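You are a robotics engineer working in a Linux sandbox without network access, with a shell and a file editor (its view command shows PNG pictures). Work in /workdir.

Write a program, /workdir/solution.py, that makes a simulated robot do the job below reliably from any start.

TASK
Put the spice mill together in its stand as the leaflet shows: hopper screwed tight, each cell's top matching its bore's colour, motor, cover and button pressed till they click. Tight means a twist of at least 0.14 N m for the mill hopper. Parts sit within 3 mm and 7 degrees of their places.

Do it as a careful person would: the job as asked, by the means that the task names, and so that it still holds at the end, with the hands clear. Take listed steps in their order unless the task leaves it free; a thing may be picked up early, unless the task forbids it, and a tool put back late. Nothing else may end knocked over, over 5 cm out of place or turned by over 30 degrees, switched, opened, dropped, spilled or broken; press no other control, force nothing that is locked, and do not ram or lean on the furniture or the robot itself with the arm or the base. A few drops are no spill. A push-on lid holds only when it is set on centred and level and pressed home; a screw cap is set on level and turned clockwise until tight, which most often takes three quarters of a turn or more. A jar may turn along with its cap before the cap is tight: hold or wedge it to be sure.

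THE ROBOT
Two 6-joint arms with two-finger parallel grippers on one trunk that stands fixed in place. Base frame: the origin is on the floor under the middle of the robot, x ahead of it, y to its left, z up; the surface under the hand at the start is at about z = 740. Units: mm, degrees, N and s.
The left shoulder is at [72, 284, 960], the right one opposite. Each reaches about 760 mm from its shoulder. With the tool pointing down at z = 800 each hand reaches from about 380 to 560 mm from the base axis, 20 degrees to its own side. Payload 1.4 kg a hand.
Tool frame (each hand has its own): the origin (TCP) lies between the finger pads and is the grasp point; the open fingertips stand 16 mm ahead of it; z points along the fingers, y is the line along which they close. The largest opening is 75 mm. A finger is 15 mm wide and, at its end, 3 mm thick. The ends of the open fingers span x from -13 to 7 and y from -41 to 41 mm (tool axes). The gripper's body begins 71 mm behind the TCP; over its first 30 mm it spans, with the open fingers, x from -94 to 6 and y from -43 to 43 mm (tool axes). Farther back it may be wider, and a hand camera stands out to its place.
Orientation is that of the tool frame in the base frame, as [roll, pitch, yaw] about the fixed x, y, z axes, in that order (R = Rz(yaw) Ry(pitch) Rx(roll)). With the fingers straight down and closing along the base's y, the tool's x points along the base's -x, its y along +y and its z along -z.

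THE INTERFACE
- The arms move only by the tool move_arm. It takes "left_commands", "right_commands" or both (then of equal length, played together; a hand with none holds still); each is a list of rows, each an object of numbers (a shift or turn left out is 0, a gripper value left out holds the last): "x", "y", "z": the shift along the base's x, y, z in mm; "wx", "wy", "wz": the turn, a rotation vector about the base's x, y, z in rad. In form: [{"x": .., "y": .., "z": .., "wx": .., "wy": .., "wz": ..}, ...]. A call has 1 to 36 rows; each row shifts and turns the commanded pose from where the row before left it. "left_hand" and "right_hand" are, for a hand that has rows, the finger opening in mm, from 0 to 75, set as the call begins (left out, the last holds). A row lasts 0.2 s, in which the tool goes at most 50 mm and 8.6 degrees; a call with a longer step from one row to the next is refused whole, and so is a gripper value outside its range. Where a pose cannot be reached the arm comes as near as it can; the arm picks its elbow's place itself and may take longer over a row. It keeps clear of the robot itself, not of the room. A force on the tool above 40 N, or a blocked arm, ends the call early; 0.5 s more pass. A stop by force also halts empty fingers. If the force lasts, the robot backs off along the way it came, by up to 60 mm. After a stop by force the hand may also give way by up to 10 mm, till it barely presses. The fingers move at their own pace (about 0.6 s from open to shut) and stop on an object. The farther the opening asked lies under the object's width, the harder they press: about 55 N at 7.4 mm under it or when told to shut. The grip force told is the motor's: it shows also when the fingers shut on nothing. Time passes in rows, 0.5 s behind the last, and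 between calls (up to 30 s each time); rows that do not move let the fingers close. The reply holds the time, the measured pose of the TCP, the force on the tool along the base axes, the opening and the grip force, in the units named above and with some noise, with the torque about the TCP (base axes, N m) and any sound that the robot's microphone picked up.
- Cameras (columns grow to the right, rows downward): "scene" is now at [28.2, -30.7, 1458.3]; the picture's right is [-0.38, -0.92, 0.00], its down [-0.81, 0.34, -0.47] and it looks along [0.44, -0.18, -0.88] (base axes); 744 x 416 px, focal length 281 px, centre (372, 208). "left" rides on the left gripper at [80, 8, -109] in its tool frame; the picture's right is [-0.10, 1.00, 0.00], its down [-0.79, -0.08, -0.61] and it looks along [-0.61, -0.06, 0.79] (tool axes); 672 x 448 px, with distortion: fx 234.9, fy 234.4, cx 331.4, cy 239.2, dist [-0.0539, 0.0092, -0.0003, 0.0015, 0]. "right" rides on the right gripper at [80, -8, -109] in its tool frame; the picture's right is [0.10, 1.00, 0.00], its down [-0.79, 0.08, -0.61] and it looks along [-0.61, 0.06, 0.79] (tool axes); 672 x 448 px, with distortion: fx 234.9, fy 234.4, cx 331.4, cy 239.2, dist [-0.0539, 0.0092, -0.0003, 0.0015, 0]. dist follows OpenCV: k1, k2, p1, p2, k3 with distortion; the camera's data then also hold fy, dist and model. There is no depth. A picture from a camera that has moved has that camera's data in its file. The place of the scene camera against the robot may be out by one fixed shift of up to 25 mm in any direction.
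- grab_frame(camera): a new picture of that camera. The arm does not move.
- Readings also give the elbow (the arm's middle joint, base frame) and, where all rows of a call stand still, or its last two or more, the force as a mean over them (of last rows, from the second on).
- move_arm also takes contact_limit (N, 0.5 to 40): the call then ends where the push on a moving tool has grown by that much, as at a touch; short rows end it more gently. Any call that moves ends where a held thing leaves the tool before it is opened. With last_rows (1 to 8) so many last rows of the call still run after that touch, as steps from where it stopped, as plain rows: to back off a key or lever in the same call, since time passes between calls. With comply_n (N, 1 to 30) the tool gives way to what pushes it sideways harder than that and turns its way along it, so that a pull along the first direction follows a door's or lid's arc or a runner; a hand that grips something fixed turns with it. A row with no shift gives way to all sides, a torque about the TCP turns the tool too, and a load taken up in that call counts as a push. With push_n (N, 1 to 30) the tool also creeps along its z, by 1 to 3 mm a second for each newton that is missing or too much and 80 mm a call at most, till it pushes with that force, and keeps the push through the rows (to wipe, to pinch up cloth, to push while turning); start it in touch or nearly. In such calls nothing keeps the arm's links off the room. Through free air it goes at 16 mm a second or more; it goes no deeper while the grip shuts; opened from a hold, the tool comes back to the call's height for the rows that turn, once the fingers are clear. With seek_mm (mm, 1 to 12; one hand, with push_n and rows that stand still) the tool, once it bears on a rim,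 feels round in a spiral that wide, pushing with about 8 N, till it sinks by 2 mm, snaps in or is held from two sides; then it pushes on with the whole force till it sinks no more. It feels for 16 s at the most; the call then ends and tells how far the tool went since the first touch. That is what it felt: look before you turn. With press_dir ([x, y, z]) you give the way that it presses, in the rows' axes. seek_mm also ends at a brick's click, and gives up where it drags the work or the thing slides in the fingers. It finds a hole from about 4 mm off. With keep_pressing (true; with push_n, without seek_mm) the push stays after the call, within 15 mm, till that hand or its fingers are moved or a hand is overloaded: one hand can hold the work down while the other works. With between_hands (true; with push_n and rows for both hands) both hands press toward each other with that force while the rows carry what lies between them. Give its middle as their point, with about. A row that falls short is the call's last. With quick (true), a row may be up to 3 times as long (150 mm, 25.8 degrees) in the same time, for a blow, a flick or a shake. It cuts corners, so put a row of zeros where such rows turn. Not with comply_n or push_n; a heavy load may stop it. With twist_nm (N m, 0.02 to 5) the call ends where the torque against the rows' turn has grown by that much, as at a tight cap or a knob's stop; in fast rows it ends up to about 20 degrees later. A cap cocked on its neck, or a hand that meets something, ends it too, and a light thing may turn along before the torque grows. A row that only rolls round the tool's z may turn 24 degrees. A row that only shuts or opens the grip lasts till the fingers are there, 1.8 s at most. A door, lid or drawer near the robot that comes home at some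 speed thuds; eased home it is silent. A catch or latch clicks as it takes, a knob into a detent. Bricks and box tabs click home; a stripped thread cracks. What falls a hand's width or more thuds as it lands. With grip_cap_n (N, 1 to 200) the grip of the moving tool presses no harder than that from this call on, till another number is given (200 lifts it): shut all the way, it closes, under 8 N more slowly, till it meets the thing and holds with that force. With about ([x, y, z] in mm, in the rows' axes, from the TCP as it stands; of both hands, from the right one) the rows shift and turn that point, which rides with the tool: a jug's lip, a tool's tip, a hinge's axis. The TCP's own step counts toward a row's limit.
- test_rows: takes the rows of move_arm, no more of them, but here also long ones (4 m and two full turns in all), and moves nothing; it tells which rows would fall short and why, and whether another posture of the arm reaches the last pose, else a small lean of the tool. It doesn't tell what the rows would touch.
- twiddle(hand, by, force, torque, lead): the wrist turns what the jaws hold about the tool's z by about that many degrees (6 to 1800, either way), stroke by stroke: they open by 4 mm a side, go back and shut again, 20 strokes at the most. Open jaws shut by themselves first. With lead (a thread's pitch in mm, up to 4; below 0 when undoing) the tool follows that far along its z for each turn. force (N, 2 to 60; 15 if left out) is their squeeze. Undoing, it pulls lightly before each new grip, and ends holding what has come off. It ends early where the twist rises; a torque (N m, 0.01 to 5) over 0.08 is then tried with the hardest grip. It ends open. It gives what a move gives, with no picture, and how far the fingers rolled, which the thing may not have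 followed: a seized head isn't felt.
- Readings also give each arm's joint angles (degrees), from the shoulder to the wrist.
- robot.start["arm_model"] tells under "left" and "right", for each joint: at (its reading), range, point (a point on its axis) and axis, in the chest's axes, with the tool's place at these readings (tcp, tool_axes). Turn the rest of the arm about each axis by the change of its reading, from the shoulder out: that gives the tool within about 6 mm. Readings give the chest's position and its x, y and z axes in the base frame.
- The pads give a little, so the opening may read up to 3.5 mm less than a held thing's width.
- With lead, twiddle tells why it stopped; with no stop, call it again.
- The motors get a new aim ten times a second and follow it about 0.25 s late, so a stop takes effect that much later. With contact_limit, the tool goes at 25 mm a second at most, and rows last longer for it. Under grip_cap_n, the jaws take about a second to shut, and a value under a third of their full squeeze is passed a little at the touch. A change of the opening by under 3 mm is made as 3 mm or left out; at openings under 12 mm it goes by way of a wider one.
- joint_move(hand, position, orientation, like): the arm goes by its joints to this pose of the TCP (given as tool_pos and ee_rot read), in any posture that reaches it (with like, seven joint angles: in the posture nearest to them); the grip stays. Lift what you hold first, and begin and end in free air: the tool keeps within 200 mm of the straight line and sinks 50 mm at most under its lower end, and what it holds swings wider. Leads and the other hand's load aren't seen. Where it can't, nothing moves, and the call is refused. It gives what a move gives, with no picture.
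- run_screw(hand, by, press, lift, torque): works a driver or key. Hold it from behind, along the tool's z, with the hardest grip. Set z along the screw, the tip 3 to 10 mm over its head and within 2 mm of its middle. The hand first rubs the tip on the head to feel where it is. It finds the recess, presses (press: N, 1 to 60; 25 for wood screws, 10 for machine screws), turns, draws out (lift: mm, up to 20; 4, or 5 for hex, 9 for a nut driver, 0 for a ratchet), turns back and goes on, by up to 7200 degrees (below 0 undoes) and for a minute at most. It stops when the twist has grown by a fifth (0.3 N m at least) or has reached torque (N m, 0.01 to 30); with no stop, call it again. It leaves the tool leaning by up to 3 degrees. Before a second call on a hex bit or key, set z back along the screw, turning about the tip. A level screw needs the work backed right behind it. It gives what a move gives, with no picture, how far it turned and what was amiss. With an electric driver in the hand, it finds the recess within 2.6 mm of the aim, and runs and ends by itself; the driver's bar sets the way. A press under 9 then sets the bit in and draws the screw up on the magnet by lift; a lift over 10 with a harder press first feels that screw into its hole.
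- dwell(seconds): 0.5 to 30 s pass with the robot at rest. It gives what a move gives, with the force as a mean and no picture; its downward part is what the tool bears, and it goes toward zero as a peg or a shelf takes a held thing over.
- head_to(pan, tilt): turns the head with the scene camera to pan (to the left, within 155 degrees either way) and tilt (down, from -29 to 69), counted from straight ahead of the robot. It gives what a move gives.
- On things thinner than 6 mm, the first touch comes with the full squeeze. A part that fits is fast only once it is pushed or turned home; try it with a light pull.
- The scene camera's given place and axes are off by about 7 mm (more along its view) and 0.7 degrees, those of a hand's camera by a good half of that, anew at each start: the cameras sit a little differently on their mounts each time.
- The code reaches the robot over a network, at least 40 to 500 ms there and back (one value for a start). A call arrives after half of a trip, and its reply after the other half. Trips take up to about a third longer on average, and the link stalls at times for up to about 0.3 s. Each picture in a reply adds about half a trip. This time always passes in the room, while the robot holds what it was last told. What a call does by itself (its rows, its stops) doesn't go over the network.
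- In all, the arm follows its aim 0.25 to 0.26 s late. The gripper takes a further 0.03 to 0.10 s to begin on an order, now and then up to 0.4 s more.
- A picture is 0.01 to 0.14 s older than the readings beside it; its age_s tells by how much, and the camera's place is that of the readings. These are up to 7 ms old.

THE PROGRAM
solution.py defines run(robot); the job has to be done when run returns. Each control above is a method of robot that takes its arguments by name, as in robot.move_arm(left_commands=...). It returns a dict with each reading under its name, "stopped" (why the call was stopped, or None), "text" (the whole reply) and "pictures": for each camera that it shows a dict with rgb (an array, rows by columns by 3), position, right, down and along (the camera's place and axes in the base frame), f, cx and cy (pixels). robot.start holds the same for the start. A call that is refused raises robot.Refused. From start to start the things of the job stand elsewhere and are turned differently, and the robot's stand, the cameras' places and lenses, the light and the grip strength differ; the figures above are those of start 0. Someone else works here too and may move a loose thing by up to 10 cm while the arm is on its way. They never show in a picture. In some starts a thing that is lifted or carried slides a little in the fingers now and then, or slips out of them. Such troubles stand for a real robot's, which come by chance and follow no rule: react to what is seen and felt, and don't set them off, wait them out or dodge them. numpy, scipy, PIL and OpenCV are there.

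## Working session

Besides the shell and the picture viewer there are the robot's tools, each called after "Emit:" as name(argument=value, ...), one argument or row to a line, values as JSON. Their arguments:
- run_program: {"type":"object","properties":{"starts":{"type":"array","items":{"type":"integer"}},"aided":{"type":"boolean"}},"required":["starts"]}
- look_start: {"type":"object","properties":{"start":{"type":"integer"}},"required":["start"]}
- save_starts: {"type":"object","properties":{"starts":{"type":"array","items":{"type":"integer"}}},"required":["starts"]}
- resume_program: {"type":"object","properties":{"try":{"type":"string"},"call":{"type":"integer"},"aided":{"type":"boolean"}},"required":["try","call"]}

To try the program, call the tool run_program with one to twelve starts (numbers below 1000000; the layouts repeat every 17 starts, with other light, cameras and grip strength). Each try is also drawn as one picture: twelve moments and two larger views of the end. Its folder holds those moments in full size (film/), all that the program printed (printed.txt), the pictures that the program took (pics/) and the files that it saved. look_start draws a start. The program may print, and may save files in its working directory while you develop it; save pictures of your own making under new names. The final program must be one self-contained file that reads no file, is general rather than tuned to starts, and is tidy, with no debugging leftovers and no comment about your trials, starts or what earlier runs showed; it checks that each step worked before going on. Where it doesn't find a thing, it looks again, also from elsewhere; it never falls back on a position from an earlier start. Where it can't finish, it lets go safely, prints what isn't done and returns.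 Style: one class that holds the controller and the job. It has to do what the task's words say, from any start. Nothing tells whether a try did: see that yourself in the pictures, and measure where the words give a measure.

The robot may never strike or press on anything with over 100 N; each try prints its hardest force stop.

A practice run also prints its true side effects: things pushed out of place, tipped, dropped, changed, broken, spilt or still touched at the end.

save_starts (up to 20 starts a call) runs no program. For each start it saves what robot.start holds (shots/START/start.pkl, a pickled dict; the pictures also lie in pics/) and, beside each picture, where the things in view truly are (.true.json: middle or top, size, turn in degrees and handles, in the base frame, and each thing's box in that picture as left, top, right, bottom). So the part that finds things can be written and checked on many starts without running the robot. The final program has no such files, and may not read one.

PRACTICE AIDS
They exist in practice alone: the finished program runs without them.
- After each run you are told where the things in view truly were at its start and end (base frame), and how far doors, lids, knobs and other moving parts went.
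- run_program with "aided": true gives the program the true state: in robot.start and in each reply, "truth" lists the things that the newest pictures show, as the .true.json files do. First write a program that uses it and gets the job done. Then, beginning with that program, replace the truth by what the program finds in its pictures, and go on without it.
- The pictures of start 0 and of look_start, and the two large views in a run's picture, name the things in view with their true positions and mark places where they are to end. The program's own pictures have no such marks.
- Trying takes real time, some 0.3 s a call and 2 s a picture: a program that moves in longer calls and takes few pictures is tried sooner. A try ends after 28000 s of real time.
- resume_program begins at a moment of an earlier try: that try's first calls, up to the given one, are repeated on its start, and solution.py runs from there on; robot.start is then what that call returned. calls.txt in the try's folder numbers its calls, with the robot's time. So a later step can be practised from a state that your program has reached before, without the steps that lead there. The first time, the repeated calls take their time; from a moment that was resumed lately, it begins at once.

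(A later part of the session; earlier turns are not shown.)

```bash
cd /workdir && cat src/d_plan.py; grep -n "def similarity" -A28 src/*.py; cat devjob.py
```

```text
# ---------------------------------------------------------------- bulk and grasps

# Balls (x, y, z, radius) that cover the links, each in the frame of its joint, and the gripper in the tool frame.
ARM = {1: np.array([[0, 0, 190, 50], [0, 0, 264, 50]]),
       2: np.array([[-15 * step, 0, 61 * step, 50] for step in (1, 2, 3, 4)]),
       3: np.array([[0, 0, 74, 45], [-45, 0, 74, 34], [-75, 0, 74, 34]]),
       4: np.array([[0, 35, 0, 45]])}
GRIPPER = np.array(
    [[x, y, -85, 21] for x in (-78, -44, -10) for y in (-28, 0, 28)]
    + [[-44, 0, z, 38] for z in (-120, -150)] + [[10, 0, -115, 15], [45, 0, -115, 15], [84, 0, -115, 21]], float)
SPUR = np.array([-92.0, 0, -48])                # the rear corner of a finger
ANCHOR = np.array([0.0, 0, 8])                  # the point between the pads that is put on a part's axis
WALL = 37                                       # radius of the middle of the stand's wall
GRIP_HEIGHT = {"stand": 18, "foot": 29, "cone": 51, "hopper": 23, "motor": 38, "cell": 43, "cover": 48, "button": 0}
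WIDTH = {"stand": 22, "foot": 51, "cone": 12, "hopper": 50, "motor": 44.4, "cell": 14, "cover": 51, "button": 24}
THIN = ("cell", "cone")
OPENING = {"stand": 38, "foot": 75, "cone": 40, "hopper": 75, "motor": 72, "cell": 30, "cover": 75, "button": 50}


def by_ends(place):
    """Whether a part with this pose in the tool frame has its ends to the pads."""
    return abs(place[1, 2]) > 0.7


def width(name, place):
    return (HEIGHT if by_ends(place) else WIDTH)[kind(name)]


def opening(name, place):
    return min(HEIGHT[kind(name)] + 22.0, 75.0) if by_ends(place) else float(OPENING[kind(name)])


def hand_balls(gap, load=None):
    """Balls (x, y, z, radius) in the tool frame that cover the hand and its load, a (name, pose) pair."""
    balls = [GRIPPER]
    for side in (-1, 1):
        back, heel, tip, edge, waist, knuckle, root, far = finger(gap, side)
        inner, outer = (SPUR + [0, side * (gap / 2 + thickness), 0] for thickness in (0, 22))
        for ends in ((heel, back), (tip, edge), (edge, waist), (waist, knuckle), (back, inner), (inner, outer),
                     (heel + [0, 3 * side, 0], (root + far) / 2)):
            balls.append(np.c_[np.linspace(*ends, 5), np.zeros(5)])
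    if load:
        balls.append(np.pad(apply(load[1], rims(load[0])), ((0, 0), (0, 1))))
    return np.vstack(balls)


def arm_balls(hand, joints, carried):
    """Centres and radii of balls that cover an arm and the balls it carries, for a stack of joint angles."""
    frames = chain(hand, joints)
    sets = [*ARM.items(), (6, carried)]
    return (np.concatenate([apply(frames[:, link], balls[:, :3]) for link, balls in sets], 1),
            np.concatenate([balls[:, 3] for _, balls in sets]))


def distance_to_body(points):
    """Signed distance of points from the table and the robot's base plate, shoulders and neck."""
    x, y, z = np.moveaxis(points, -1, 0)
    return np.minimum.reduce([z - TABLE + 2, np.maximum(z - 858, x - 168), np.hypot(x, y) - 45,
                              np.maximum(np.hypot(x - SHOULDER[0], abs(y) + SHOULDER[1]) - 75, z - 1000)])


def distance_to(name, pose, points):
    """Signed distance of points from the cylinder round a part."""
    local = apply(inv(pose), points)
    out = np.hypot(local[..., 0], local[..., 1]) - RADIUS[kind(name)]
    over = np.maximum(-local[..., 2], local[..., 2] - BULK[kind(name)])
    return np.hypot(np.maximum(out, 0), np.maximum(over, 0)) + np.minimum(np.maximum(out, over), 0)


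def backed(tool, distance):
    """The tool drawn back and up from a grasp, within the plane of its pads."""
    across, along = tool[..., :3, 1], tool[..., :3, 2]
    result = np.array(tool)
    result[..., :3, 3] += distance * unit(unit(UP - across * across[..., 2:]) - along)
    return result


def grasp(name, pose, height, yaw, pitch, lean=0, side=0):
    """The tool pose that holds a part at a height on its axis, raised till the tips clear what it rests on."""
    part = kind(name)
    floor = TABLE + (12 if part == "stand" else REST + 1 if on_rest(name, pose) else 1)
    plane = frame(apply(pose, [0, 0, height])) @ turn(z=yaw) @ shift(y=side) @ turn(x=lean)
    tool = plane @ turn(y=180 - pitch) @ frame(-ANCHOR)
    tips = apply(tool, np.vstack([SPUR, *(finger(OPENING[part], way)[:4] for way in (-1, 1))]))
    return frame(plane[:3, 2] * max(floor - tips[:, 2].min(), 0) / plane[2, 2]) @ tool


def grip_height(name, pose, end_up):
    """Where on its axis a part in a pose is held, if its top (end_up 1) or its bottom (-1) is to point up."""
    part = kind(name)
    height = GRIP_HEIGHT[part] if end_up > 0 else HEIGHT[part] - GRIP_HEIGHT[part]
    if lying(pose):
        return HEIGHT[part] / 2 if part == "button" or on_rest(name, pose) else height
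    return height if pose[2, 2] * end_up > 0 else HEIGHT[part] - height


def attitude(pose, end_up):
    """0 if a part stands as it has to in the end, 1 if it lies, 2 if it stands on its head."""
    return 1 if lying(pose) else 0 if pose[2, 2] * end_up > 0 else 2


def grasps(name, pose, end_up, slide):
    """Tool poses that would hold a part, slide mm off the usual spot on its axis, and what speaks against each."""
    part, yaw = kind(name), heading(pose[:3, 2])
    if on_rest(name, pose):
        ways = [(yaw + flip, pitch, 0, 0) for flip in (0, 180) for pitch in (0, 10, 20, 30)]
    elif lying(pose):
        ways = [(yaw + flip, pitch, lean, 0) for flip in (0, 180)
                for pitch in (*range(-30 if part in THIN else -40, 41, 10), 45, 50)
                for lean in ((0,) if part in THIN else range(-32, 33, 8))]
    else:
        ways = [(yaw, pitch, 0, side) for yaw in range(0, 360, 10)
                for pitch in (-40, -20, 0, 10, 20, 30, 38, 45, 50, 55, 60)
                for side in ((-WALL, WALL) if part == "stand" else (0,))]
    return (np.array([grasp(name, pose, grip_height(name, pose, end_up) + slide, *way) for way in ways]),
            np.array([(pitch / 40) ** 2 + (lean / 20) ** 2 for _, pitch, lean, _ in ways]))


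def end_grasps(name, pose):
    """Like grasps, with the pads on the ends of a lying part, by which it can only be moved to a better spot."""
    ways = [(heading(pose[:3, 2]) + side, pitch) for side in (-90, 90) for pitch in (-30, -15, 0, 15, 30, 38, 45, 50)]
    return (np.array([grasp(name, pose, HEIGHT[kind(name)] / 2, *way) for way in ways]),
            np.array([(pitch / 40) ** 2 for _, pitch in ways]))


def landings(name, place):
    """Tool poses that set a part, held as place, down at the origin: one for each attitude it can be given."""
    upright = 10 if by_ends(place) else np.degrees(np.arctan2(-place[0, 2], -place[2, 2]))
    balls, tools = hand_balls(opening(name, place)), []
    for exact in (upright + np.arange(4) * 90 + 180) % 360 - 180:
        if -56 < exact < 60:
            tool = pointing((0, 0, 0), 0, np.clip(exact, -42, 50))
            rise = -lowest(name, tool @ place)
            drop = max(1 - rise - (apply(tool, balls[:, :3])[:, 2] - balls[:, 3]).min(), 0)
            tools += [shift(*-middle(name, tool @ place)[:2], rise + drop) @ tool] * int(drop < 8)
    return tools


def squeezed(name, place):
    """A part's pose in the tool frame once the pads have centred it."""
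    if kind(name) == "stand":
        return place
    centre, axis = middle(name, place), place[:3, 2]
    flat = unit(axis * ([0, 1, 0] if by_ends(place) else [1, 0, 1]))
    return moved(place, np.r_[0, -centre[1], 0, swing(axis, flat)], centre)
src/c_find.py:98:def similarity(window, usable, pattern, mask):
src/c_find.py-99-    """How alike a masked pattern and the usable pixels at each place of a window are (1 at best)."""
src/c_find.py-100-    def correlate(image, kernel):
src/c_find.py-101-        return cv2.matchTemplate(image, kernel, cv2.TM_CCORR)
src/c_find.py-102-
src/c_find.py-103-    window, pattern = window * usable[..., None], pattern * mask[..., None]
src/c_find.py-104-    area = correlate(usable, mask) + 1
src/c_find.py-105-    seen = np.dstack([correlate(layer, mask) / area for layer in cv2.split(window)])
src/c_find.py-106-    drawn = np.dstack([correlate(usable, layer) / area for layer in cv2.split(pattern)])
src/c_find.py-107-    power = (correlate((window ** 2).sum(2), mask) + correlate(usable, (pattern ** 2).sum(2))) / area
src/c_find.py-108-    common = correlate(window, pattern) / area - (seen * drawn).sum(2)
src/c_find.py-109-    spread = power - (seen ** 2 + drawn ** 2).sum(2) + 2 * ((seen - drawn) ** 2).sum(2)
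src/c_find.py-110-    return 2 * common / (spread + 0.01) * np.clip(1.25 * area / mask.sum(), 0, 1)
src/c_find.py-111-
src/c_find.py-112-
src/c_find.py-113-def likeness(view, difference, bodies, reach):
src/c_find.py-114-    """How well bodies, shifted level by up to about reach, explain the tones: (0 to 1, shift) for the best few."""
src/c_find.py-115-    (name, pose), anchor = bodies[0], middle(*bodies[0])
src/c_find.py-116-    if (anchor - view.eye) @ view.pose[:3, 2] < 60 + HEIGHT[name] or angle(anchor - view.eye, view.pose[:3, 2]) > 65:
src/c_find.py-117-        return []
src/c_find.py-118-    pixel = project(view, anchor)
src/c_find.py-119-    span = int(abs(project(view, anchor + reach * np.eye(3)[:2]) - pixel).sum(0).max()) + 1
src/c_find.py-120-    corner, material = render(view, bodies, 4)
src/c_find.py-121-    colours, border, bonus = PALETTE[material].astype(np.float32), 7, 0
src/c_find.py-122-    if on_rest(name, pose):
src/c_find.py-123-        colours[material == 0], border, bonus = COLOURS["wood"], 5, 0.2
src/c_find.py-124-    pattern = tamed(tones(cv2.GaussianBlur(colours, (0, 0), 1.6)[::2, ::2]) - tones(COLOURS["table"]))
src/c_find.py-125-    mask = ndimage.binary_dilation(material > 0, iterations=border)[::2, ::2].astype(np.float32)
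src/c_find.py-126-    left, top = corner - span

import pickle, json, traceback, time
np.set_printoptions(precision=1,suppress=True,linewidth=200)
NAMES={'mill stand':'stand','mill foot':'foot','grinding cone':'cone','mill hopper':'hopper','motor unit':'motor','battery cell':'cell','mill cover':'cover','mill button':'button'}
RESUME=None; UNTIL=None
LOG=open('log.txt','w')
_print=print
def log(*a): _print(*a,file=LOG,flush=True)
def print(*a): log('PRINT',*a)
class Spy:
    def __init__(s,r): s.r=r; s.start=r.start; s.Refused=r.Refused; s.n=0; s.truth=r.start.get('truth'); s.pic=None; s.k=0
    def __getattr__(s,name):
        def f(**k):
            o=getattr(s.r,name)(**k); s.n+=1
            if name=='grab_frame':
                s.truth=o.get('truth'); s.pic=o['pictures'][k['camera']]; log(f'#{s.n} grab',k['camera'],'pic',s.k); s.k+=1
                return o
            hs=[h for h in HANDS if h+'_commands' in k or k.get('hand')==h]
            extra=[l.replace('the force on the tool changed by as much as was asked','CONTACT').split(';')[0] for l in o['text'].split('\n') if not l.startswith(('left','right','time_s','chest','head pan','stops so far'))]
            log(f'#{s.n} t{o["time_s"]:.0f}',name if name!='move_arm' else '',' '.join(f"{a.replace('_commands','')}={len(b) if a.endswith('commands') else b}" for a,b in k.items()),
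                *[f"{o[h+'_tool_pos']} {o[h+'_ee_rot']} F{o.get(h+'_mean force',o[h+'_ft_force'])} T{o[h+'_torque']} g{o[h+'_finger_gap']}/{o[h+'_grip_force']}".replace(', ',' ') for h in hs],*extra)
            return o
        return f
_fit=fit; FITS=[]
def fit(view,group,guess,spread,others=(),*a,**k):
    r=_fit(view,group,guess,spread,others,*a,**k); FITS.append(dict(cam=view.pose,group=group,guess=guess,spread=spread,others=list(others),pose=r[0],match=r[1],left=r[2]))
    if CUR: CUR['fits'].append(FITS[-1])
    return r
CUR={}; ALL=[]
class Dev(MillJob):
    def true(s,name,pose):
        T=[t for t in s.robot.truth or [] if NAMES.get(t['name'])==kind(name)]
        return min(T,key=lambda t:norm(middle(name,pose)-t['centre'])) if T else None
    def tr(s,name,pose):
        t=s.true(name,pose); return f"truth {np.array(t['centre'])} t{t['tilt']} y{t['yaw']} est-truth {middle(name,pose)-t['centre']}" if t else ''
    def flush(s):
        if CUR: pickle.dump(CUR,open('p%03d.pkl'%CUR['k'],'wb')); CUR.clear()
    def view(s,hand):
        s.flush(); v=super().view(hand); pic=dict(s.robot.pic); pic['rgb']=cv2.imencode('.png',pic['rgb'])[1] if KEEP else None
        CUR.update(k=s.robot.k-1,pic=pic,pose=v.pose,blind=np.packbits(v.blind),truth=s.robot.truth,things=dict(s.things),load=dict(s.load),mount=s.mount[hand],hand=hand,gap=s.gap(hand),fits=[],step=s.step)
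        return v
    def locate(s,hand,view,names):
        old=middle(names[0],s.things[names[0]]); k=len(FITS); m=super().locate(hand,view,names); p=s.things[names[0]]
        log('   locate',hand,names,'m %.2f'%max(f['match'] for f in FITS[k:]),'' if m else 'NOMATCH','moved',middle(names[0],p)-old,'axis',np.degrees(p[:3,2]),s.tr(names[0],p),'err',offset(s.read(hand),s.actual(hand))); return m
    def check_load(s,hand,view):
        old=s.load[hand][1]; m=super().check_load(hand,view); n,pl=s.load[hand]; p=s.held(hand); c=shift(z=HEIGHT[kind(n)]/2)
        log('   load',n,'m %.2f (%.2f %.2f)'%(m,FITS[-2]['match'],FITS[-1]['match']),'change',offset(old@c,pl@c),'axis',np.degrees(p[:3,2]),s.tr(n,p)); return m
    def compare(s,hand,watcher,*a):
        n=s.load[hand][0]; old=s.held(hand); k=len(FITS); r=super().compare(hand,watcher,*a); p=s.held(hand); b=BENEATH[kind(n)][0]
        d=lower_end(n,p)-lower_end(n,s.seat(n,MOUTH[kind(n)])); t1,t2=s.true(n,p),s.true(b,s.things[b])
        e=(middle(n,p)-middle(b,s.things[b]))-(np.array(t1['centre'])-t2['centre']) if t1 and t2 else ''
        log('   COMPARE',n,'miss',d,'tilt',swing(s.seat(n,0)[:3,2],p[:3,2]),'load change',lower_end(n,p)-lower_end(n,old),'m',np.array([f['match']*100 for f in FITS[k:]]).astype(int),'relerr',e,'true tilt',t1 and t1['tilt']); return r
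    def sink(s,hand,depth,*a):
        g=super().sink(hand,depth,*a); log('   SINK needed %.1f gone %.1f'%(depth,g)); return g
    def standing_out(s,hand,name,*a):
        k=len(FITS); r=super().standing_out(hand,name,*a); F=max(FITS[k+1:] or FITS[-1:],key=lambda f:f['match']); x=''
        m=s.true('motor',s.things['motor']) if 'motor' in s.built else None; t=s.true(name,s.things[name])
        if m and name=='motor': x='spin%+.0f'%((heading(s.things[name][:3,0])-m['yaw']-45+90)%180-90)
        elif m and t and kind(name)=='cell': x='ok' if (abs((heading(np.subtract(t['centre'],m['centre']))-m['yaw']-45+90)%180-90)<45)==(t['tilt']<90) else 'WRONGBORE'
        log('   PROUD',name,r and round(r,1),'m %.2f%s'%(F['match'],x),'tilt %.1f'%angle(F['pose'][:3,2],F['guess'][:3,2]),s.tr(name,s.things[name])); return r
    def detect(s,view,D,names,*a):
        t=time.time(); r=super().detect(view,D,names,*a); log('   DETECT %.0fs'%(time.time()-t),'hand' if view.lens.any() else 'scene','lost',list(s.lost),'; '.join(f"{n} {middle(n,s.things[n])[:2].round()} {s.tr(n,s.things[n]).split('est-truth')[-1]}" for n in names if n in s.things)) if names else 0; return r
    def survey(s,w):
        super().survey(w); pickle.dump((s.robot.pic,s.robot.truth,s.scene_shift,dict(s.things),s.space.astype(np.float16),s.room),open('scene%03d.pkl'%(s.robot.k-1),'wb'))
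    def plan(s,name,*a,**k):
        t=time.time(); r=super().plan(name,*a,**k); log('   plan',name,r[0],'pitch %.0f'%np.degrees(np.arctan2(-r[1][2,0],-r[1][2,2])),'yaw %.0f'%heading(-r[1][:3,0]),'%.1fs'%(time.time()-t)); return r
    def do(s,name):
        s.step=name; s.flush(); tag=f'{name}_{s.robot.n}'
        pickle.dump({k:v for k,v in s.__dict__.items() if k not in ('robot','do')}|dict(n=s.robot.n),open(f'state_{tag}.pkl','wb')); log('STEP',tag,'real %.0f cpu %.0f'%(time.time()-T0,time.process_time()))
        if name==UNTIL: raise SystemExit
        try: return super().do(name)
        except RuntimeError: log('   AT',' < '.join(f.name for f in traceback.extract_tb(__import__('sys').exc_info()[2])[:1:-1])); raise
KEEP=True; T0=time.time()
def run(robot):
    global STEPS
    if RESUME:
        s=Dev.__new__(Dev); s.__dict__.update(pickle.load(open('/workdir/runs/'+RESUME,'rb'))); s.robot=Spy(robot); s.robot.n=s.n; s.state=robot.start; k=STEPS.index(s.step); done=STEPS[:k]; do=s.do
        s.do=lambda n: None if n in done else do(n)
    else: s=Dev(Spy(robot))
    try: s.run()
    except SystemExit: pass
    except Exception: log(traceback.format_exc()); _print(traceback.format_exc()[-300:])
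    s.flush(); log('END real %.0f cpu %.0f'%(time.time()-T0,time.process_time())); _print('built',len(s.built))
_st=socket_turned
def socket_turned(view,pose):
    r=_st(view,pose); sight=unit(apply(inv(pose),view.eye)-[0,0,7]); b=np.arange(24)*np.pi/12
    log('   SOCKET %.2f'%sight[2],[round(float(np.median(view.sharp[indices(view,project(view,apply(pose,np.c_[q*np.cos(b),q*np.sin(b),np.full(24,(sight[2]>0)*13.6)])))].mean(1))),1) for q in (2,8.5)],r); return r
```

```bash
cd /workdir && ls runs | tail -25; cat tmp/f.sh; cat lg.sh; grep -n -E "^#(13[0-9]|14[0-9]|15[0-9]) |STEP|PRINT" runs/047_start115/log.txt | cut -c1-260 | sed -n 1,60p
```

```text
044_start26
044_start27
044_start28
044_start33
045_start26
046_start102
046_start103
046_start104
046_start106
046_start108
046_start110
046_start114
046_start115
046_start116
046_start117
047_start102
047_start110
047_start115
047_start35
047_start40
047_start42
047_start46
047_start47
047_start48
047_start49
f () 
{ 
    ./lg.sh $1 $2 $3 220 | grep -vE "grab|^ *AT|STEP|right_hand=75 \[1|left_hand=75 \[1" | sed -E 's/ T\[[^]]*\]//; s/err \[.*//; s/ t[0-9]+ (l|r)/ \1/' | cut -c1-${4:-170}
}
#!/bin/bash
# lg.sh run from to [width]: the whole log between two calls
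d=$(ls -d /workdir/runs/$1* | head -1); awk -v a=$2 -v b=$3 '/^#/{n=substr($1,2)+0} n>=a&&n<=b' $d/log.txt | sed -E "s/ +/ /g; s/\[ /[/g; s/\.0([] ])/\1/g; s/\. /  /g; s/\.\]/]/g; s/'//g; s/ +/ /g" | cut -c1-${4:-220}
1:STEP stand_0 real 2 cpu 1
43:STEP foot_31 real 163 cpu 27
91:STEP cone_62 real 214 cpu 33
131:STEP hopper_88 real 262 cpu 38
195:#130 t251  left=25 left_hand=75.0 [124.7 544.9 1017.5] [179.5 1.2 -105.9] F[0.8 0.4 0.9] T[0.02 0.03 0.02] g75.0/0.0
196:#131 t256  right=22 right_hand=75.0 [124.0 -535.1 1017.9] [178.9 2.2 108.4] F[-0.2 0.7 0.7] T[-0.01 -0.01 0.01] g75.0/0.0
197:#132 t261  right=23 [319.1 -59.1 867.7] [179.4 1.2 -135.7] F[-1.18 -0.45 -0.14] T[-0.04 0.04 0.0] g75.0/0.1
198:#133 grab right pic 40
200:#134 t267  right=24 [323.3 -58.0 840.0] [-178.4 1.1 -45.9] F[0.2 -0.8 0.0] T[-0.04 0.01 0.0] g75.0/0.0
201:#135 t268  right=6 [322.2 -56.3 815.4] [-178.6 1.3 -45.2] F[-0.4 0.0 0.9] T[-0.01 0.01 -0.02] g75.0/0.1
202:#136 t270  right=2 [321.9 -56.4 814.7] [-178.7 1.3 -45.2] F[-0.3 -0.8 1.3] T[-0.03 0.02 -0.02] g75.0/0.1
203:#137 t271  right=1 right_hand=0.0 [322.8 -54.6 814.5] [-178.2 1.1 -45.0] F[0.27 -0.14 1.22] T[-0.03 0.05 0.02] g49.3/51.3
204:#138 t277  right=24 push_n=12 twist_nm=0.22 [316.2 -58.6 813.1] [178.1 -1.4 134.8] F[2.1 -0.3 13.4] T[-0.21 0.25 0.05] g49.3/51.0
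205:#139 t278  right=4 push_n=1 [316.5 -58.5 814.0] [178.0 -1.4 134.9] F[0.54 0.06 3.11] T[0.04 0.05 0.05] g49.3/51.1
206:#140 t279  right=1 right_hand=72.0 [318.0 -59.2 813.8] [177.9 -1.1 134.8] F[0.16 0.1 0.36] T[0.03 0.06 0.0] g72.5/0.0
207:#141 t287  right=36 [321.5 -57.6 812.5] [-179.5 2.2 -71.6] F[-0.2 -0.7 -0.2] T[-0.05 -0.01 -0.04] g72.5/0.1
208:#142 t289  right=7 [322.6 -55.8 812.1] [-178.9 1.7 -46.0] F[0.6 0.3 0.0] T[0.0 0.03 0.01] g72.5/0.0
209:#143 t290  right=2 [322.1 -55.4 814.7] [-178.4 1.6 -45.2] F[0.5 1.2 -0.1] T[-0.01 -0.03 0.01] g72.5/0.0
210:#144 t292  right=1 right_hand=0.0 [323.1 -54.7 815.3] [-177.8 1.3 -44.9] F[0.31 0.68 0.32] T[-0.02 0.03 0.01] g49.3/50.8
211:#145 t297  right=24 push_n=12 twist_nm=0.22 [317.0 -60.0 813.4] [178.2 -1.5 134.9] F[0.8 -1.3 9.3] T[-0.14 0.19 0.03] g49.3/50.9
212:#146 t298  right=4 push_n=1 [317.4 -59.8 814.7] [178.1 -1.5 134.9] F[0.36 -0.58 3.64] T[0.03 0.07 -0.02] g49.3/51.0
213:#147 t299  right=1 right_hand=72.0 [317.9 -60.5 814.1] [178.1 -1.3 134.6] F[0.83 0.55 -0.26] T[0.0 0.01 0.0] g72.2/0.0
214:#148 t302  right=36 [319.4 -61.5 813.6] [179.3 -1.7 100.1] F[-0.6 -0.5 -1.1] T[-0.01 0.06 0.06] g72.2/0.1
215:#149 t303  right=7 [319.6 -61.9 813.7] [179.3 -1.7 100.0] F[1.0 0.4 -0.5] T[-0.04 0.0 0.07] g72.2/0.1
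216:#150 t311  right=36 [335.7 -88.5 813.4] [-179.2 -4.3 93.5] F[1.2 0.6 -0.3] T[-0.02 0.0 0.04] g72.2/0.1
217:#151 t314  right=16 [342.8 -97.9 814.7] [-178.6 -5.6 90.8] F[0.2 0.2 -0.2] T[0.04 0.01 0.1] g72.2/0.0
218:#152 t316  right=1 right_hand=0.0 [341.4 -98.2 813.7] [-178.6 -5.5 90.9] F[0.3 -0.12 -0.29] T[0.01 0.05 0.09] g0.0/39.3
219:#153 t317  right=1 right_hand=75.0 [341.7 -97.1 814.6] [-178.6 -5.6 91.0] F[0.03 -0.11 -0.16] T[-0.02 0.01 0.04] g75.0/0.0
220:#154 t318  right=4 [341.4 -97.2 868.3] [-178.5 -5.5 91.1] F[0.5 0.1 -0.6] T[-0.01 -0.03 0.05] g75.0/0.1
222:PRINT Trouble: the fingers did not close on the hopper.
223:STEP hopper_154 real 387 cpu 47
224:#155 t326  right=34 right_hand=75.0 [328.9 -129.6 826.3] [-178.0 41.0 -88.0] F[0.29 0.09 0.33] T[-0.02 0.01 -0.03] g75.0/0.0
225:#156 grab right pic 41
228:#157 t332  right=24 right_hand=75.0 [125.4 -536.5 1016.2] [178.9 1.7 109.6] F[-0.1 -1.4 0.4] T[0.02 0.01 0.04] g75.0/0.1
229:#158 t337  right=23 [322.2 -60.2 871.4] [178.7 1.8 -135.5] F[-1.05 -0.12 0.34] T[-0.01 0.03 -0.02] g75.0/0.0
230:#159 grab right pic 42
252:STEP motor_177 real 433 cpu 49
310:STEP cell0_217 real 521 cpu 59
376:STEP cell1_261 real 600 cpu 67
446:STEP cell2_308 real 680 cpu 75
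523:STEP cell3_360 real 782 cpu 86
606:STEP cover_413 real 896 cpu 100
697:STEP button_478 real 1047 cpu 113
772:PRINT The mill is put together.
```

```bash
cd /workdir && cat src/a_geo.py
```

```text
"""Puts the spice mill together in its stand.

The head camera finds the parts and charts everything else on the table. The hand cameras then match models of the
parts to their edges, which also tells how far each arm is from where its motors read. Each part is taken, set upright
if need be, lined up over its seat under both hands' cameras, lowered, looked at, and then screwed or pressed home.
"""
from types import SimpleNamespace

import cv2
import numpy as np
from scipy import ndimage
from scipy.spatial.transform import Rotation

HANDS = ("left", "right")
TABLE = 740.0
UP = np.array([0.0, 0.0, 1.0])
inv = np.linalg.inv
norm = np.linalg.norm


# ---------------------------------------------------------------- frames (4 x 4, mm and degrees)

def frame(position=(0, 0, 0), axes=np.eye(3)):
    result = np.eye(4)
    result[:3, :3], result[:3, 3] = axes, position
    return result


def shift(x=0.0, y=0.0, z=0.0):
    return frame((x, y, z))


def turn(x=0.0, y=0.0, z=0.0):
    """The turn given by a rotation vector."""
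    return frame(axes=cv2.Rodrigues(np.radians([float(x), float(y), float(z)]))[0])


def euler(position, angles):
    return frame(position, Rotation.from_euler("xyz", angles, degrees=True).as_matrix())


def apply(pose, points):
    """Points carried by a pose, or by each of a stack of poses."""
    turned = np.asarray(points, float) @ np.swapaxes(pose[..., :3, :3], -1, -2)
    return turned + (pose[:3, 3] if pose.ndim == 2 else pose[..., None, :3, 3])


def unit(vectors):
    return vectors / np.maximum(norm(vectors, axis=-1, keepdims=True), 1e-9)


def offset(start, end):
    """Shift and rotation vector that lead from one pose to another, in base axes."""
    rotation = Rotation.from_matrix(end[:3, :3] @ start[:3, :3].T)
    return np.r_[end[:3, 3] - start[:3, 3], rotation.as_rotvec(degrees=True)]


def moved(pose, step, pivot=None):
    """A pose shifted by step[:3] and turned by step[3:] about its origin or a pivot."""
    spin, result = Rotation.from_rotvec(step[..., 3:], degrees=True).as_matrix(), np.array(pose)
    result[..., :3, :3] = spin @ pose[..., :3, :3]
    result[..., :3, 3] += step[..., :3]
    if pivot is not None:
        result[:3, 3] += (spin - np.eye(3)) @ (pose[:3, 3] - pivot)
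    return result


def swing(start, end):
    """The shortest rotation vector from one direction to another."""
    across = np.cross(start, end)
    return unit(across) * np.degrees(np.arctan2(norm(across), start @ end))


def angle(one, other):
    return np.degrees(np.arctan2(norm(np.cross(one, other)), one @ other))


def heading(vector):
    return np.degrees(np.arctan2(vector[1], vector[0]))


def pointing(position, yaw=0.0, pitch=0.0, roll=0.0):
    """A tool pose with the fingers down, leaning by pitch towards the direction yaw."""
    return frame(position) @ turn(z=yaw) @ turn(y=180 - pitch) @ turn(z=roll)


# ---------------------------------------------------------------- the arms

MIRROR = {"right": np.eye(4), "left": np.diag([1.0, -1, 1, 1])}
SHOULDER = np.array([60.0, -300, 960])
LINKS = (((0, 0, 0), 2), ((20, 0, 0), 1), ((0, 0, 264), 1), ((-60, 0, 245), 1), ((0, 0, 74), 0), ((0, 35.35, 0), 1))
FLANGE = shift(44, 130.95, 0) @ turn(x=-90)
LOWEST = np.array([-148, -88, 20, -88, 2, -118])
HIGHEST = np.array([173, 118, 175, 88, 178, 118])


def chain(hand, joints):
    """The frames of the six joints and of the tool, for a set of joint angles or a stack of them."""
    joints = np.radians(joints)
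    pose, frames = frame(SHOULDER), []
    for index, (link, axis) in enumerate(LINKS):
        step, one, other = np.tile(frame(link), (*joints.shape[:-1], 1, 1)), (axis + 1) % 3, (axis + 2) % 3
        step[..., one, one] = step[..., other, other] = np.cos(joints[..., index])
        step[..., other, one], step[..., one, other] = np.sin(joints[..., index]), -np.sin(joints[..., index])
        pose = pose @ step
        frames.append(pose)
    return MIRROR[hand] @ np.stack(frames + [pose @ FLANGE], -3) @ MIRROR[hand]


def tool_at(hand, joints):
    return chain(hand, joints)[..., -1, :, :]


def joints_for(hand, tool):
    """Joint angles for a tool pose or a stack of them; the elbow is past its limit where the arm is too short."""
    tool = MIRROR[hand] @ tool @ MIRROR[hand] @ inv(FLANGE)
    axes = tool[..., :3, :3]
    x, y, z = np.moveaxis(tool[..., :3, 3] - 35.35 * axes[..., 1] - SHOULDER, -1, 0)
    base = np.arctan2(y, x)
    cos, sin = np.cos(base), np.sin(base)
    ahead = cos * axes[..., 0, 1] + sin * axes[..., 1, 1]
    side = cos[..., None] * axes[..., 1, :] - sin[..., None] * axes[..., 0, :]
    slope = np.arctan2(ahead, axes[..., 2, 1])
    r, z = np.hypot(x, y) - 20 - 74 * np.sin(slope), z - 74 * np.cos(slope)
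    fore = np.hypot(60, 245)
    stretch = (r * r + z * z - 264 ** 2 - fore ** 2) / (2 * 264 * fore)
    bend = np.arccos(np.clip(stretch, -1, 1))
    upper = np.arctan2(r, z) - np.arctan2(fore * np.sin(bend), 264 + fore * np.cos(bend))
    elbow = bend + np.arctan2(60, 245) - np.clip(stretch - 1, 0, 0.3)
    wrist = (slope - upper - elbow + np.pi) % (2 * np.pi) - np.pi
    return np.degrees(np.stack([base, upper, elbow, wrist, np.arccos(np.clip(side[..., 1], -1, 1)),
                                np.arctan2(side[..., 0], -side[..., 2])], -1))


def slack(hand, tool):
    """Degrees left to the nearest joint limit; negative out of reach."""
    joints = joints_for(hand, tool)
    return np.minimum(joints - LOWEST, HIGHEST - joints).min(-1)


def jacobian(hand, tool):
    """How the tool shifts and turns for each degree of each joint."""
    frames = chain(hand, joints_for(hand, tool))
    axes = np.stack([frames[..., index, :3, axis] for index, (_, axis) in enumerate(LINKS)], -2)
    levers = frames[..., 6:, :3, 3] - frames[..., :6, :3, 3]
    return np.swapaxes(np.concatenate([np.radians(np.cross(axes, levers)), axes], -1), -1, -2)


def error_map(hand, tool):
    """The error of a read tool pose per unit of six joint offsets and of six local shifts and turns."""
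    usual = jacobian(hand, MIRROR[hand] @ pointing((430, -50, 800), 35) @ MIRROR[hand])
    by_joints = jacobian(hand, tool) - usual * np.repeat([1, 0], 3)[:, None]
    return np.concatenate([by_joints, np.broadcast_to(np.eye(6), by_joints.shape)], -1)
```

```bash
cd /workdir && ls runs/047_start115 | grep -v pkl | head; sed -n 138,156p runs/047_start115/calls.txt | cut -c1-420; echo; grep -n -B3 -A3 "did not close on the hopper" runs/046_start102/printed.txt; ls runs/046_start102
```

```text
calls.txt
film
film.png
log.txt
pics
printed.txt
solution.py
138 276.8 s move_arm
139 278.2 s move_arm
140 279.2 s move_arm
141 287.1 s move_arm
142 289.1 s move_arm
143 290.1 s move_arm
144 291.6 s move_arm
145 297.0 s move_arm
146 298.4 s move_arm
147 299.4 s move_arm
148 302.0 s move_arm
149 302.8 s move_arm
150 310.6 s move_arm
151 314.4 s move_arm
152 315.7 s move_arm
153 316.9 s move_arm
154 318.3 s move_arm
155 325.8 s move_arm
156 325.9 s grab_frame

1-Trouble: the foot is not where it seemed to be.
2:Trouble: the fingers did not close on the hopper.
3-The mill is put together.
calls.txt
film
film.png
pics
printed.txt
solution.py
```

```bash
cd /workdir && grep -n "STEP\|PRINT" runs/047_start47/log.txt | cut -c1-120 | tail -30; n=$(grep -n "STEP button" runs/047_start47/log.txt | head -1 | cut -d: -f1); sed -n "$n,\$p" runs/047_start47/log.txt | grep -E "COMPARE|SINK|load|PRINT|PROUD|snap|click|force|STEP" | sed -E 's/ +/ /g' | cut -c1-230 | head -50
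```

```text
277:STEP motor_178 real 567 cpu 128
288:PRINT Trouble: the motor is not where it seemed to be.
289:STEP motor_182 real 645 cpu 160
354:STEP cell0_226 real 829 cpu 205
426:STEP cell1_276 real 915 cpu 216
504:STEP cell2_325 real 1068 cpu 250
581:STEP cell3_373 real 1204 cpu 284
591:PRINT Trouble: no way to grasp the cell.
592:STEP cell3_378 real 1231 cpu 296
633:PRINT Trouble: the fingers did not close on the cell.
634:STEP cell3_408 real 1282 cpu 299
650:PRINT Trouble: the fingers did not close on the cell.
651:STEP cell3_418 real 1304 cpu 302
667:PRINT Trouble: the fingers did not close on the cell.
668:STEP cell3_428 real 1324 cpu 305
712:STEP cover_455 real 1384 cpu 312
733:PRINT Trouble: the cover slipped out of the fingers.
734:STEP cover_468 real 1423 cpu 324
845:STEP button_544 real 1627 cpu 375
858:PRINT Trouble: no way to grasp the button.
859:STEP button_550 real 1647 cpu 382
866:PRINT Trouble: no way to grasp the button.
867:STEP button_554 real 1657 cpu 383
1042:PRINT Trouble: the button does not go into its seat.
1043:STEP button_683 real 1924 cpu 411
1070:PRINT Trouble: the fingers did not close on the button.
1071:STEP button_698 real 1950 cpu 417
1120:PRINT Trouble: the fingers did not close on the button.
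1121:STEP button_728 real 2002 cpu 426
1250:PRINT The mill is put together.
STEP button_544 real 1627 cpu 375
PRINT Trouble: no way to grasp the button.
STEP button_550 real 1647 cpu 382
PRINT Trouble: no way to grasp the button.
STEP button_554 real 1657 cpu 383
 load button m 0.66 (0.66 0.66) change [-1.2 -0. -0.4 0. 0.1 -0.1] axis [ 0.5 -0.7 57.3] truth [347. 63. 798.] t1 y-1.0 est-truth [ 0.9 -3. 1.8]
 load button m 0.57 (0.57 0.60) change [-1.5 0. -1.1 0. -0.3 -0.1] axis [-0.4 0.7 57.3] truth [323. -41. 941.] t0 y9.0 est-truth [-0.4 -4.1 1.8]
 COMPARE button miss [-0.1 -0.6 10.6] tilt [-0.1 -0.1 0. ] load change [-0.5 0.3 3.8] m [79 0 77 55] relerr [-1.1 -1.2 6.6] true tilt 0
 COMPARE button miss [-0.5 -0.3 11.6] tilt [0.1 0. 0. ] load change [ 0.4 -0.5 6.2] m [75 0 71 69] relerr [-0.7 -2. 12.6] true tilt 0
 COMPARE button miss [ 0.1 -0.6 6.7] tilt [-0.3 -0.2 -0. ] load change [0.5 0.8 1.5] m [86 0 62 68] relerr [-0.2 -0.5 13.7] true tilt 1
#591 t1491 left=13 contact_limit=4.0 [322.8 -39.9 921.7] [177.4 52.1 76.0] F[-1.1 1.1 1.6] T[0.12 0.0 0.04] g22.9/51.2 heard: snap stopped in row 4 (left hand): CONTACT
 SINK needed 12.7 gone 0.1
 COMPARE button miss [-0.6 -1.2 7.5] tilt [-0.6 -0.2 -0. ] load change [-0.1 -1.2 2.3] m [85 0 64 61] relerr [-0.8 -1. 15.5] true tilt 0
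 COMPARE button miss [ 0.4 -2.6 11.4] tilt [-0.7 -0.1 -0. ] load change [ 0.7 -0.1 5.4] m [85 0 64 74] relerr [ 0.3 -2.7 19.4] true tilt 0
 COMPARE button miss [ 2.2 -3.3 4.9] tilt [-0.6 -0.3 0. ] load change [ 2.2 6.9 -0.1] m [88 0 40 89] relerr [ 2.3 -3.5 12.9] true tilt 1
 COMPARE button miss [2.4 1.3 4.7] tilt [-0.2 -0.6 -0. ] load change [ 0.6 -3.9 0.6] m [87 0 44 82] relerr [ 2.6 1. 12.7] true tilt 0
 COMPARE button miss [ 1.8 -0.2 6.1] tilt [ 0. -0.3 -0. ] load change [ 0.5 -1.1 2. ] m [86 0 43 89] relerr [ 2.2 -0.6 14.1] true tilt 0
 COMPARE button miss [ 2.5 -1.8 4.7] tilt [-0.4 -0.2 0. ] load change [ 1.4 -0.8 -0.3] m [87 0 42 88] relerr [ 3. -2. 12.7] true tilt 0
#642 t1530 left=1 [316.3 -38.6 908.1] [179.0 51.3 76.6] F[0.7 5.3 33.8] T[0.0 0.24 0.02] g22.9/51.1 heard: snap
 COMPARE button miss [ 2. -1.5 5.1] tilt [-0.2 -0.1 0. ] load change [0.3 0.6 0.7] m [86 0 39 85] relerr [ 2.5 -1.7 13. ] true tilt 1
 COMPARE button miss [ 1.8 -1.4 4.7] tilt [-0.2 0.1 0. ] load change [ 0.5 -0.1 -0.1] m [87 0 40 91] relerr [ 2.3 -1.6 12.7] true tilt 1
#656 t1540 left=1 [318.8 -46.8 920.2] [175.6 54.7 73.2] F[-0.7 3.1 8.7] T[0.15 0.04 0.04] g22.9/50.7 stopped in row 1 (left hand): the force on the tool passed its limit at 40 N (the readings are from after the stop)
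 COMPARE button miss [ 2. -5.5 7.7] tilt [-1.6 0.2 0. ] load change [ 0.4 -3. 0.1] m [82 0 62 76] relerr [ 2.3 -4.9 15.6] true tilt 2
#671 t1553 left=2 [317.1 -24.1 918.7] [177.0 46.8 74.5] F[2.3 -4.1 13.8] T[-0.6 -0.27 0.03] g22.9/50.4 heard: snap
PRINT Trouble: the button does not go into its seat.
STEP button_683 real 1924 cpu 411
PRINT Trouble: the fingers did not close on the button.
STEP button_698 real 1950 cpu 417
 load button m 0.89 (0.89 0.90) change [ 0.7 -0.3 -0.3 0. -0. -0. ] axis [-57.3 0.6 0.7] truth [288. 189. 808.] t90 y89.0 est-truth [ 3.6 -3.2 3.5]
PRINT Trouble: the fingers did not close on the button.
STEP button_728 real 2002 cpu 426
 load button m 0.91 (0.91 0.91) change [-1. -0.2 -1.4 -0. 0.1 0. ] axis [-28.6 -49.7 -0.4] truth [348. 195. 810.] t89 y-30.0 est-truth [ 6.6 -4.6 -1.8]
 load button m 0.94 (0.80 0.94) change [ 6.9 -0. -8.8 0.1 1. -0.1] axis [48.8 30. -1.3] truth [325. 177. 807.] t90 y121.0 est-truth [ 5.2 -1.9 12.2]
 load button m 0.86 (0.86 0.86) change [-0.3 -0.1 -0.6 -0.1 -0.1 0. ] axis [-0.2 -0.2 57.3] truth [313. 174. 804.] t0 y60.0 est-truth [ 7.1 -1.2 1.3]
 load button m 0.80 (0.80 0.82) change [-0.2 0. -0. -0. 0.1 0. ] axis [ 0.2 -1.4 57.3] truth [310. -42. 936.] t2 y104.0 est-truth [ 1.9 -1.6 -2.4]
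 COMPARE button miss [-0.8 -0.2 4.7] tilt [0.3 0.2 0. ] load change [-0.1 0.3 -0.6] m [70 0 73 79] relerr [-0.5 0.3 -0.3] true tilt 1
 COMPARE button miss [0. 0.6 3.5] tilt [0.2 0.1 0. ] load change [-0.4 0.6 -0.2] m [73 0 73 78] relerr [-0.7 0.1 0.5] true tilt 1
 COMPARE button miss [0.4 0.1 4.6] tilt [-0. -0. -0.] load change [0.1 0.2 0.2] m [79 0 73 73] relerr [-0.5 -0.3 0.6] true tilt 0
 SINK needed 10.6 gone 10.9
 PROUD button 2.5 m 0.89 tilt 0.1 truth [322. -41. 911.] t0 y104.0 est-truth [ 1.7 -0.7 -3.1]
#813 t1833 right=10 contact_limit=4.0 [321.8 -37.7 934.5] [179.0 3.2 -130.2] F[-0.6 -1.1 -0.1] T[0.0 -0.02 0.04] g0.0/36.5 heard: snap stopped in row 7 (right hand): CONTACT
PRINT The mill is put together.
```

```bash
cd /workdir && grep -n "^def fit\b" -A75 src/b_vis.py; grep -n "^def fit_seated" -A25 src/*.py
```

```text
310:def fit(view, group, guess, spread, others=(), tries=6):
311-    """The pose of a rigid group of (name, pose in the group) near a guess, whose covariance is spread."""
312-    pivot = np.mean([apply(guess @ place, [0, 0, HEIGHT[name] / 2]) for name, place in group], 0)
313-    points, _, normals, step = visible_edges(view, [(name, guess @ place) for name, place in group], others)
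314-    if len(points) < 10:
315-        return guess, 0.0, spread
316-    prior = inv(spread)
317-    starts = likely_shifts(view, points, normals, step, shift_grid(view, pivot, spread[:3, :3]), tries)
318-    fits = [refine(view, group, frame(start) @ guess, guess, pivot, prior, others, (3, 2, 1.5, 1))
319-            for start in starts]
320-    best = max(fits, key=lambda result: result[2])[0]
321-    pose, match, _, spread = refine(view, group, best, guess, pivot, prior, others, (1, 0.8))
322-    return pose, match, spread
323-
324-
325-def calibrate(view, gap):
326-    """The pose of a hand's camera in its tool frame, from the outline of the fingers."""
327-    points, tangents = [], []
328-    for side in (-1, 1):
329-        corners = finger(gap, side)
330-        for low, high, count in zip(corners, corners[1:], (16, 3, 1, 8, 14)):
331-            points.append(low + np.linspace(0.1, 1, count + 2)[1:-1, None] * (high - low))
332-            tangents.append(np.tile(unit(high - low), (count, 1)))
333-    points, tangents = np.vstack(points), np.vstack(tangents)
334-    axes, step = view.pose[:3, :3], np.zeros_like(points)
335-    spread = axes @ np.diag([4.0, 4, 8]) ** 2 @ axes.T
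336-    shifts = np.vstack([shift_grid(view, points.mean(0), spread) + axes @ [x, y, z]
337-                        for x in (0, 0.6) for y in (0, 0.6) for z in (-2, 0, 2)])
338-    error = likely_shifts(view, points, edge_normals(view, points, tangents)[1], step, shifts, 1)[0]
339-    for span in (1.5, 1, 1, 0.8):
340-        pixels, normals = edge_normals(view, points + error, tangents)
341-        miss, strength = nearest_edges(view, pixels, normals, step, span)
342-        slopes = edge_slopes(view, points + error, normals, view.eye)[:, :3]
343-        weight = strength / (0.15 * span ** 2 + miss ** 2)
344-        error = error + np.linalg.solve(slopes.T * weight @ slopes + inv(spread), slopes.T @ (weight * miss))
345-    return frame(-error) @ view.pose, np.mean(strength * np.exp(-0.5 * miss ** 2))
346-
src/c_find.py:257:def fit_seated(view, part, seat, others):
src/c_find.py-258-    """The pose of a part that is seen on its seat or raised above it, else None."""
src/c_find.py-259-    if len(visible_edges(view, [(part, seat)], others)[0]) < 25:
src/c_find.py-260-        return None
src/c_find.py-261-    best, most = None, MATCH + 0.14 * (part == "cell")
src/c_find.py-262-    for rise, doubt in ((0, 1.2), (5, 3), (13, 3))[:3 if part == "cell" else 2]:
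src/c_find.py-263-        spread = np.diag([0.7, 0.7, doubt, 1.5, 1.5, 7]) ** 2
src/c_find.py-264-        for guess in variants(part, shift(z=rise) @ seat):
src/c_find.py-265-            pose, match, _ = fit(view, [(part, np.eye(4))], guess, spread, others, 3)
src/c_find.py-266-            if match - 0.004 * rise > most and angle(pose[:3, 2], seat[:3, 2]) < 4 and pose[2, 3] > seat[2, 3] - 4:
src/c_find.py-267-                best, most = pose, match - 0.004 * rise
src/c_find.py-268-    return best
src/c_find.py-269-
src/c_find.py-270-
src/c_find.py-271-def halved(view):
src/c_find.py-272-    """A view at half its resolution."""
src/c_find.py-273-    small = {key: cv2.resize(getattr(view, key), None, fx=0.5, fy=0.5, interpolation=cv2.INTER_AREA)
src/c_find.py-274-             for key in ("rgb", "sharp", "blind")}
src/c_find.py-275-    small.update(focal=view.focal / 2, centre=view.centre / 2 - 0.25, size=view.size // 2)
src/c_find.py-276-    return SimpleNamespace(**{**vars(view), **small})
```

```bash
cd /workdir && for d in runs/04[0-7]_*; do [ -f $d/log.txt ] && awk '/^STEP/{s=$2; sub(/_.*/,"",s)} /heard:/{h=$0; sub(/.*heard: /,"",h); sub(/ stopped.*/,"",h); print s, h}' $d/log.txt; done | sed -E 's/cell[0-9]/cell/' | sort | uniq -c | sort -k2; cat dev.py | head -60
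```

```text
      3 button pop
      1 button pop, thud hardest press of base, trunk or arm so far: 40 N
     28 button snap
     10 button thud
      1 button thud hardest press of base, trunk or arm so far: 40 N
      1 button thud, thud
      6 cell thud
      1 cell thud, thud
      2 cone thud
     26 cover snap
      3 cover thud
      1 cover thud, thud
      5 foot thud
      3 hopper thud
      1 hopper thud, thud
     26 motor snap
      2 motor thud
import pickle,glob,sys,time,json,os
for _f in sorted(glob.glob('/workdir/src/*.py')): exec(compile(open(_f).read(),_f,'exec'))
from mont import mont,load
np.set_printoptions(precision=2,suppress=True,linewidth=200)
NAMES={'mill stand':'stand','mill foot':'foot','grinding cone':'cone','mill hopper':'hopper','motor unit':'motor','battery cell':'cell','mill cover':'cover','mill button':'button'}
def true_pose(t):
    n=NAMES[t['name']]; c=np.array(t['centre'])
    if 45<t['tilt']<135:
        a=t['yaw']+(90 if n=='cell' else 180); return frame(c)@turn(z=a)@turn(y=90)@shift(z=-HEIGHT[n]/2)
    return frame(c)@turn(z=t['yaw']+(45 if n=='motor' else 0))@turn(y=180*(t['tilt']>90))@shift(z=-HEIGHT[n]/2)
def rundir(run): return f'/workdir/runs/{run}' if os.path.isdir(f'/workdir/runs/{run}') else sorted(glob.glob(f'/workdir/runs/{run}*'))[-1]
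def pview(run,k):
    d=load(rundir(run)+'/p%03d.pkl'%k); d['pic']['rgb']=cv2.imdecode(d['pic']['rgb'],1); v=make_view(d['pic'],d['pose']); v.blind=np.unpackbits(d['blind']).reshape(v.blind.shape); return v,d
def zoom(v,bodies,point,k=8,size=(600,600),others=(),dots=True,gamma=.8):
    c=project(v,np.array(point,float)); w,h=size
    M=np.array([[k,0,w/2-k*c[0]],[0,k,h/2-k*c[1]]]); a=cv2.warpAffine(np.clip(255*(np.maximum(v.rgb[:,:,::-1],0)/255.)**gamma,0,255).astype(np.uint8),M,size,flags=cv2.INTER_CUBIC)
    if dots and bodies:
        P,U,N,S=visible_edges(v,bodies,others)
        for u,s in zip(U,S): cv2.circle(a,tuple(((M@np.r_[u,1])*16).astype(int).tolist()),18,(0,255,255) if s.any() else (255,255,0),-1,cv2.LINE_AA,4)
    return a[::-1,::-1].copy() if v.lens.any() else a
```

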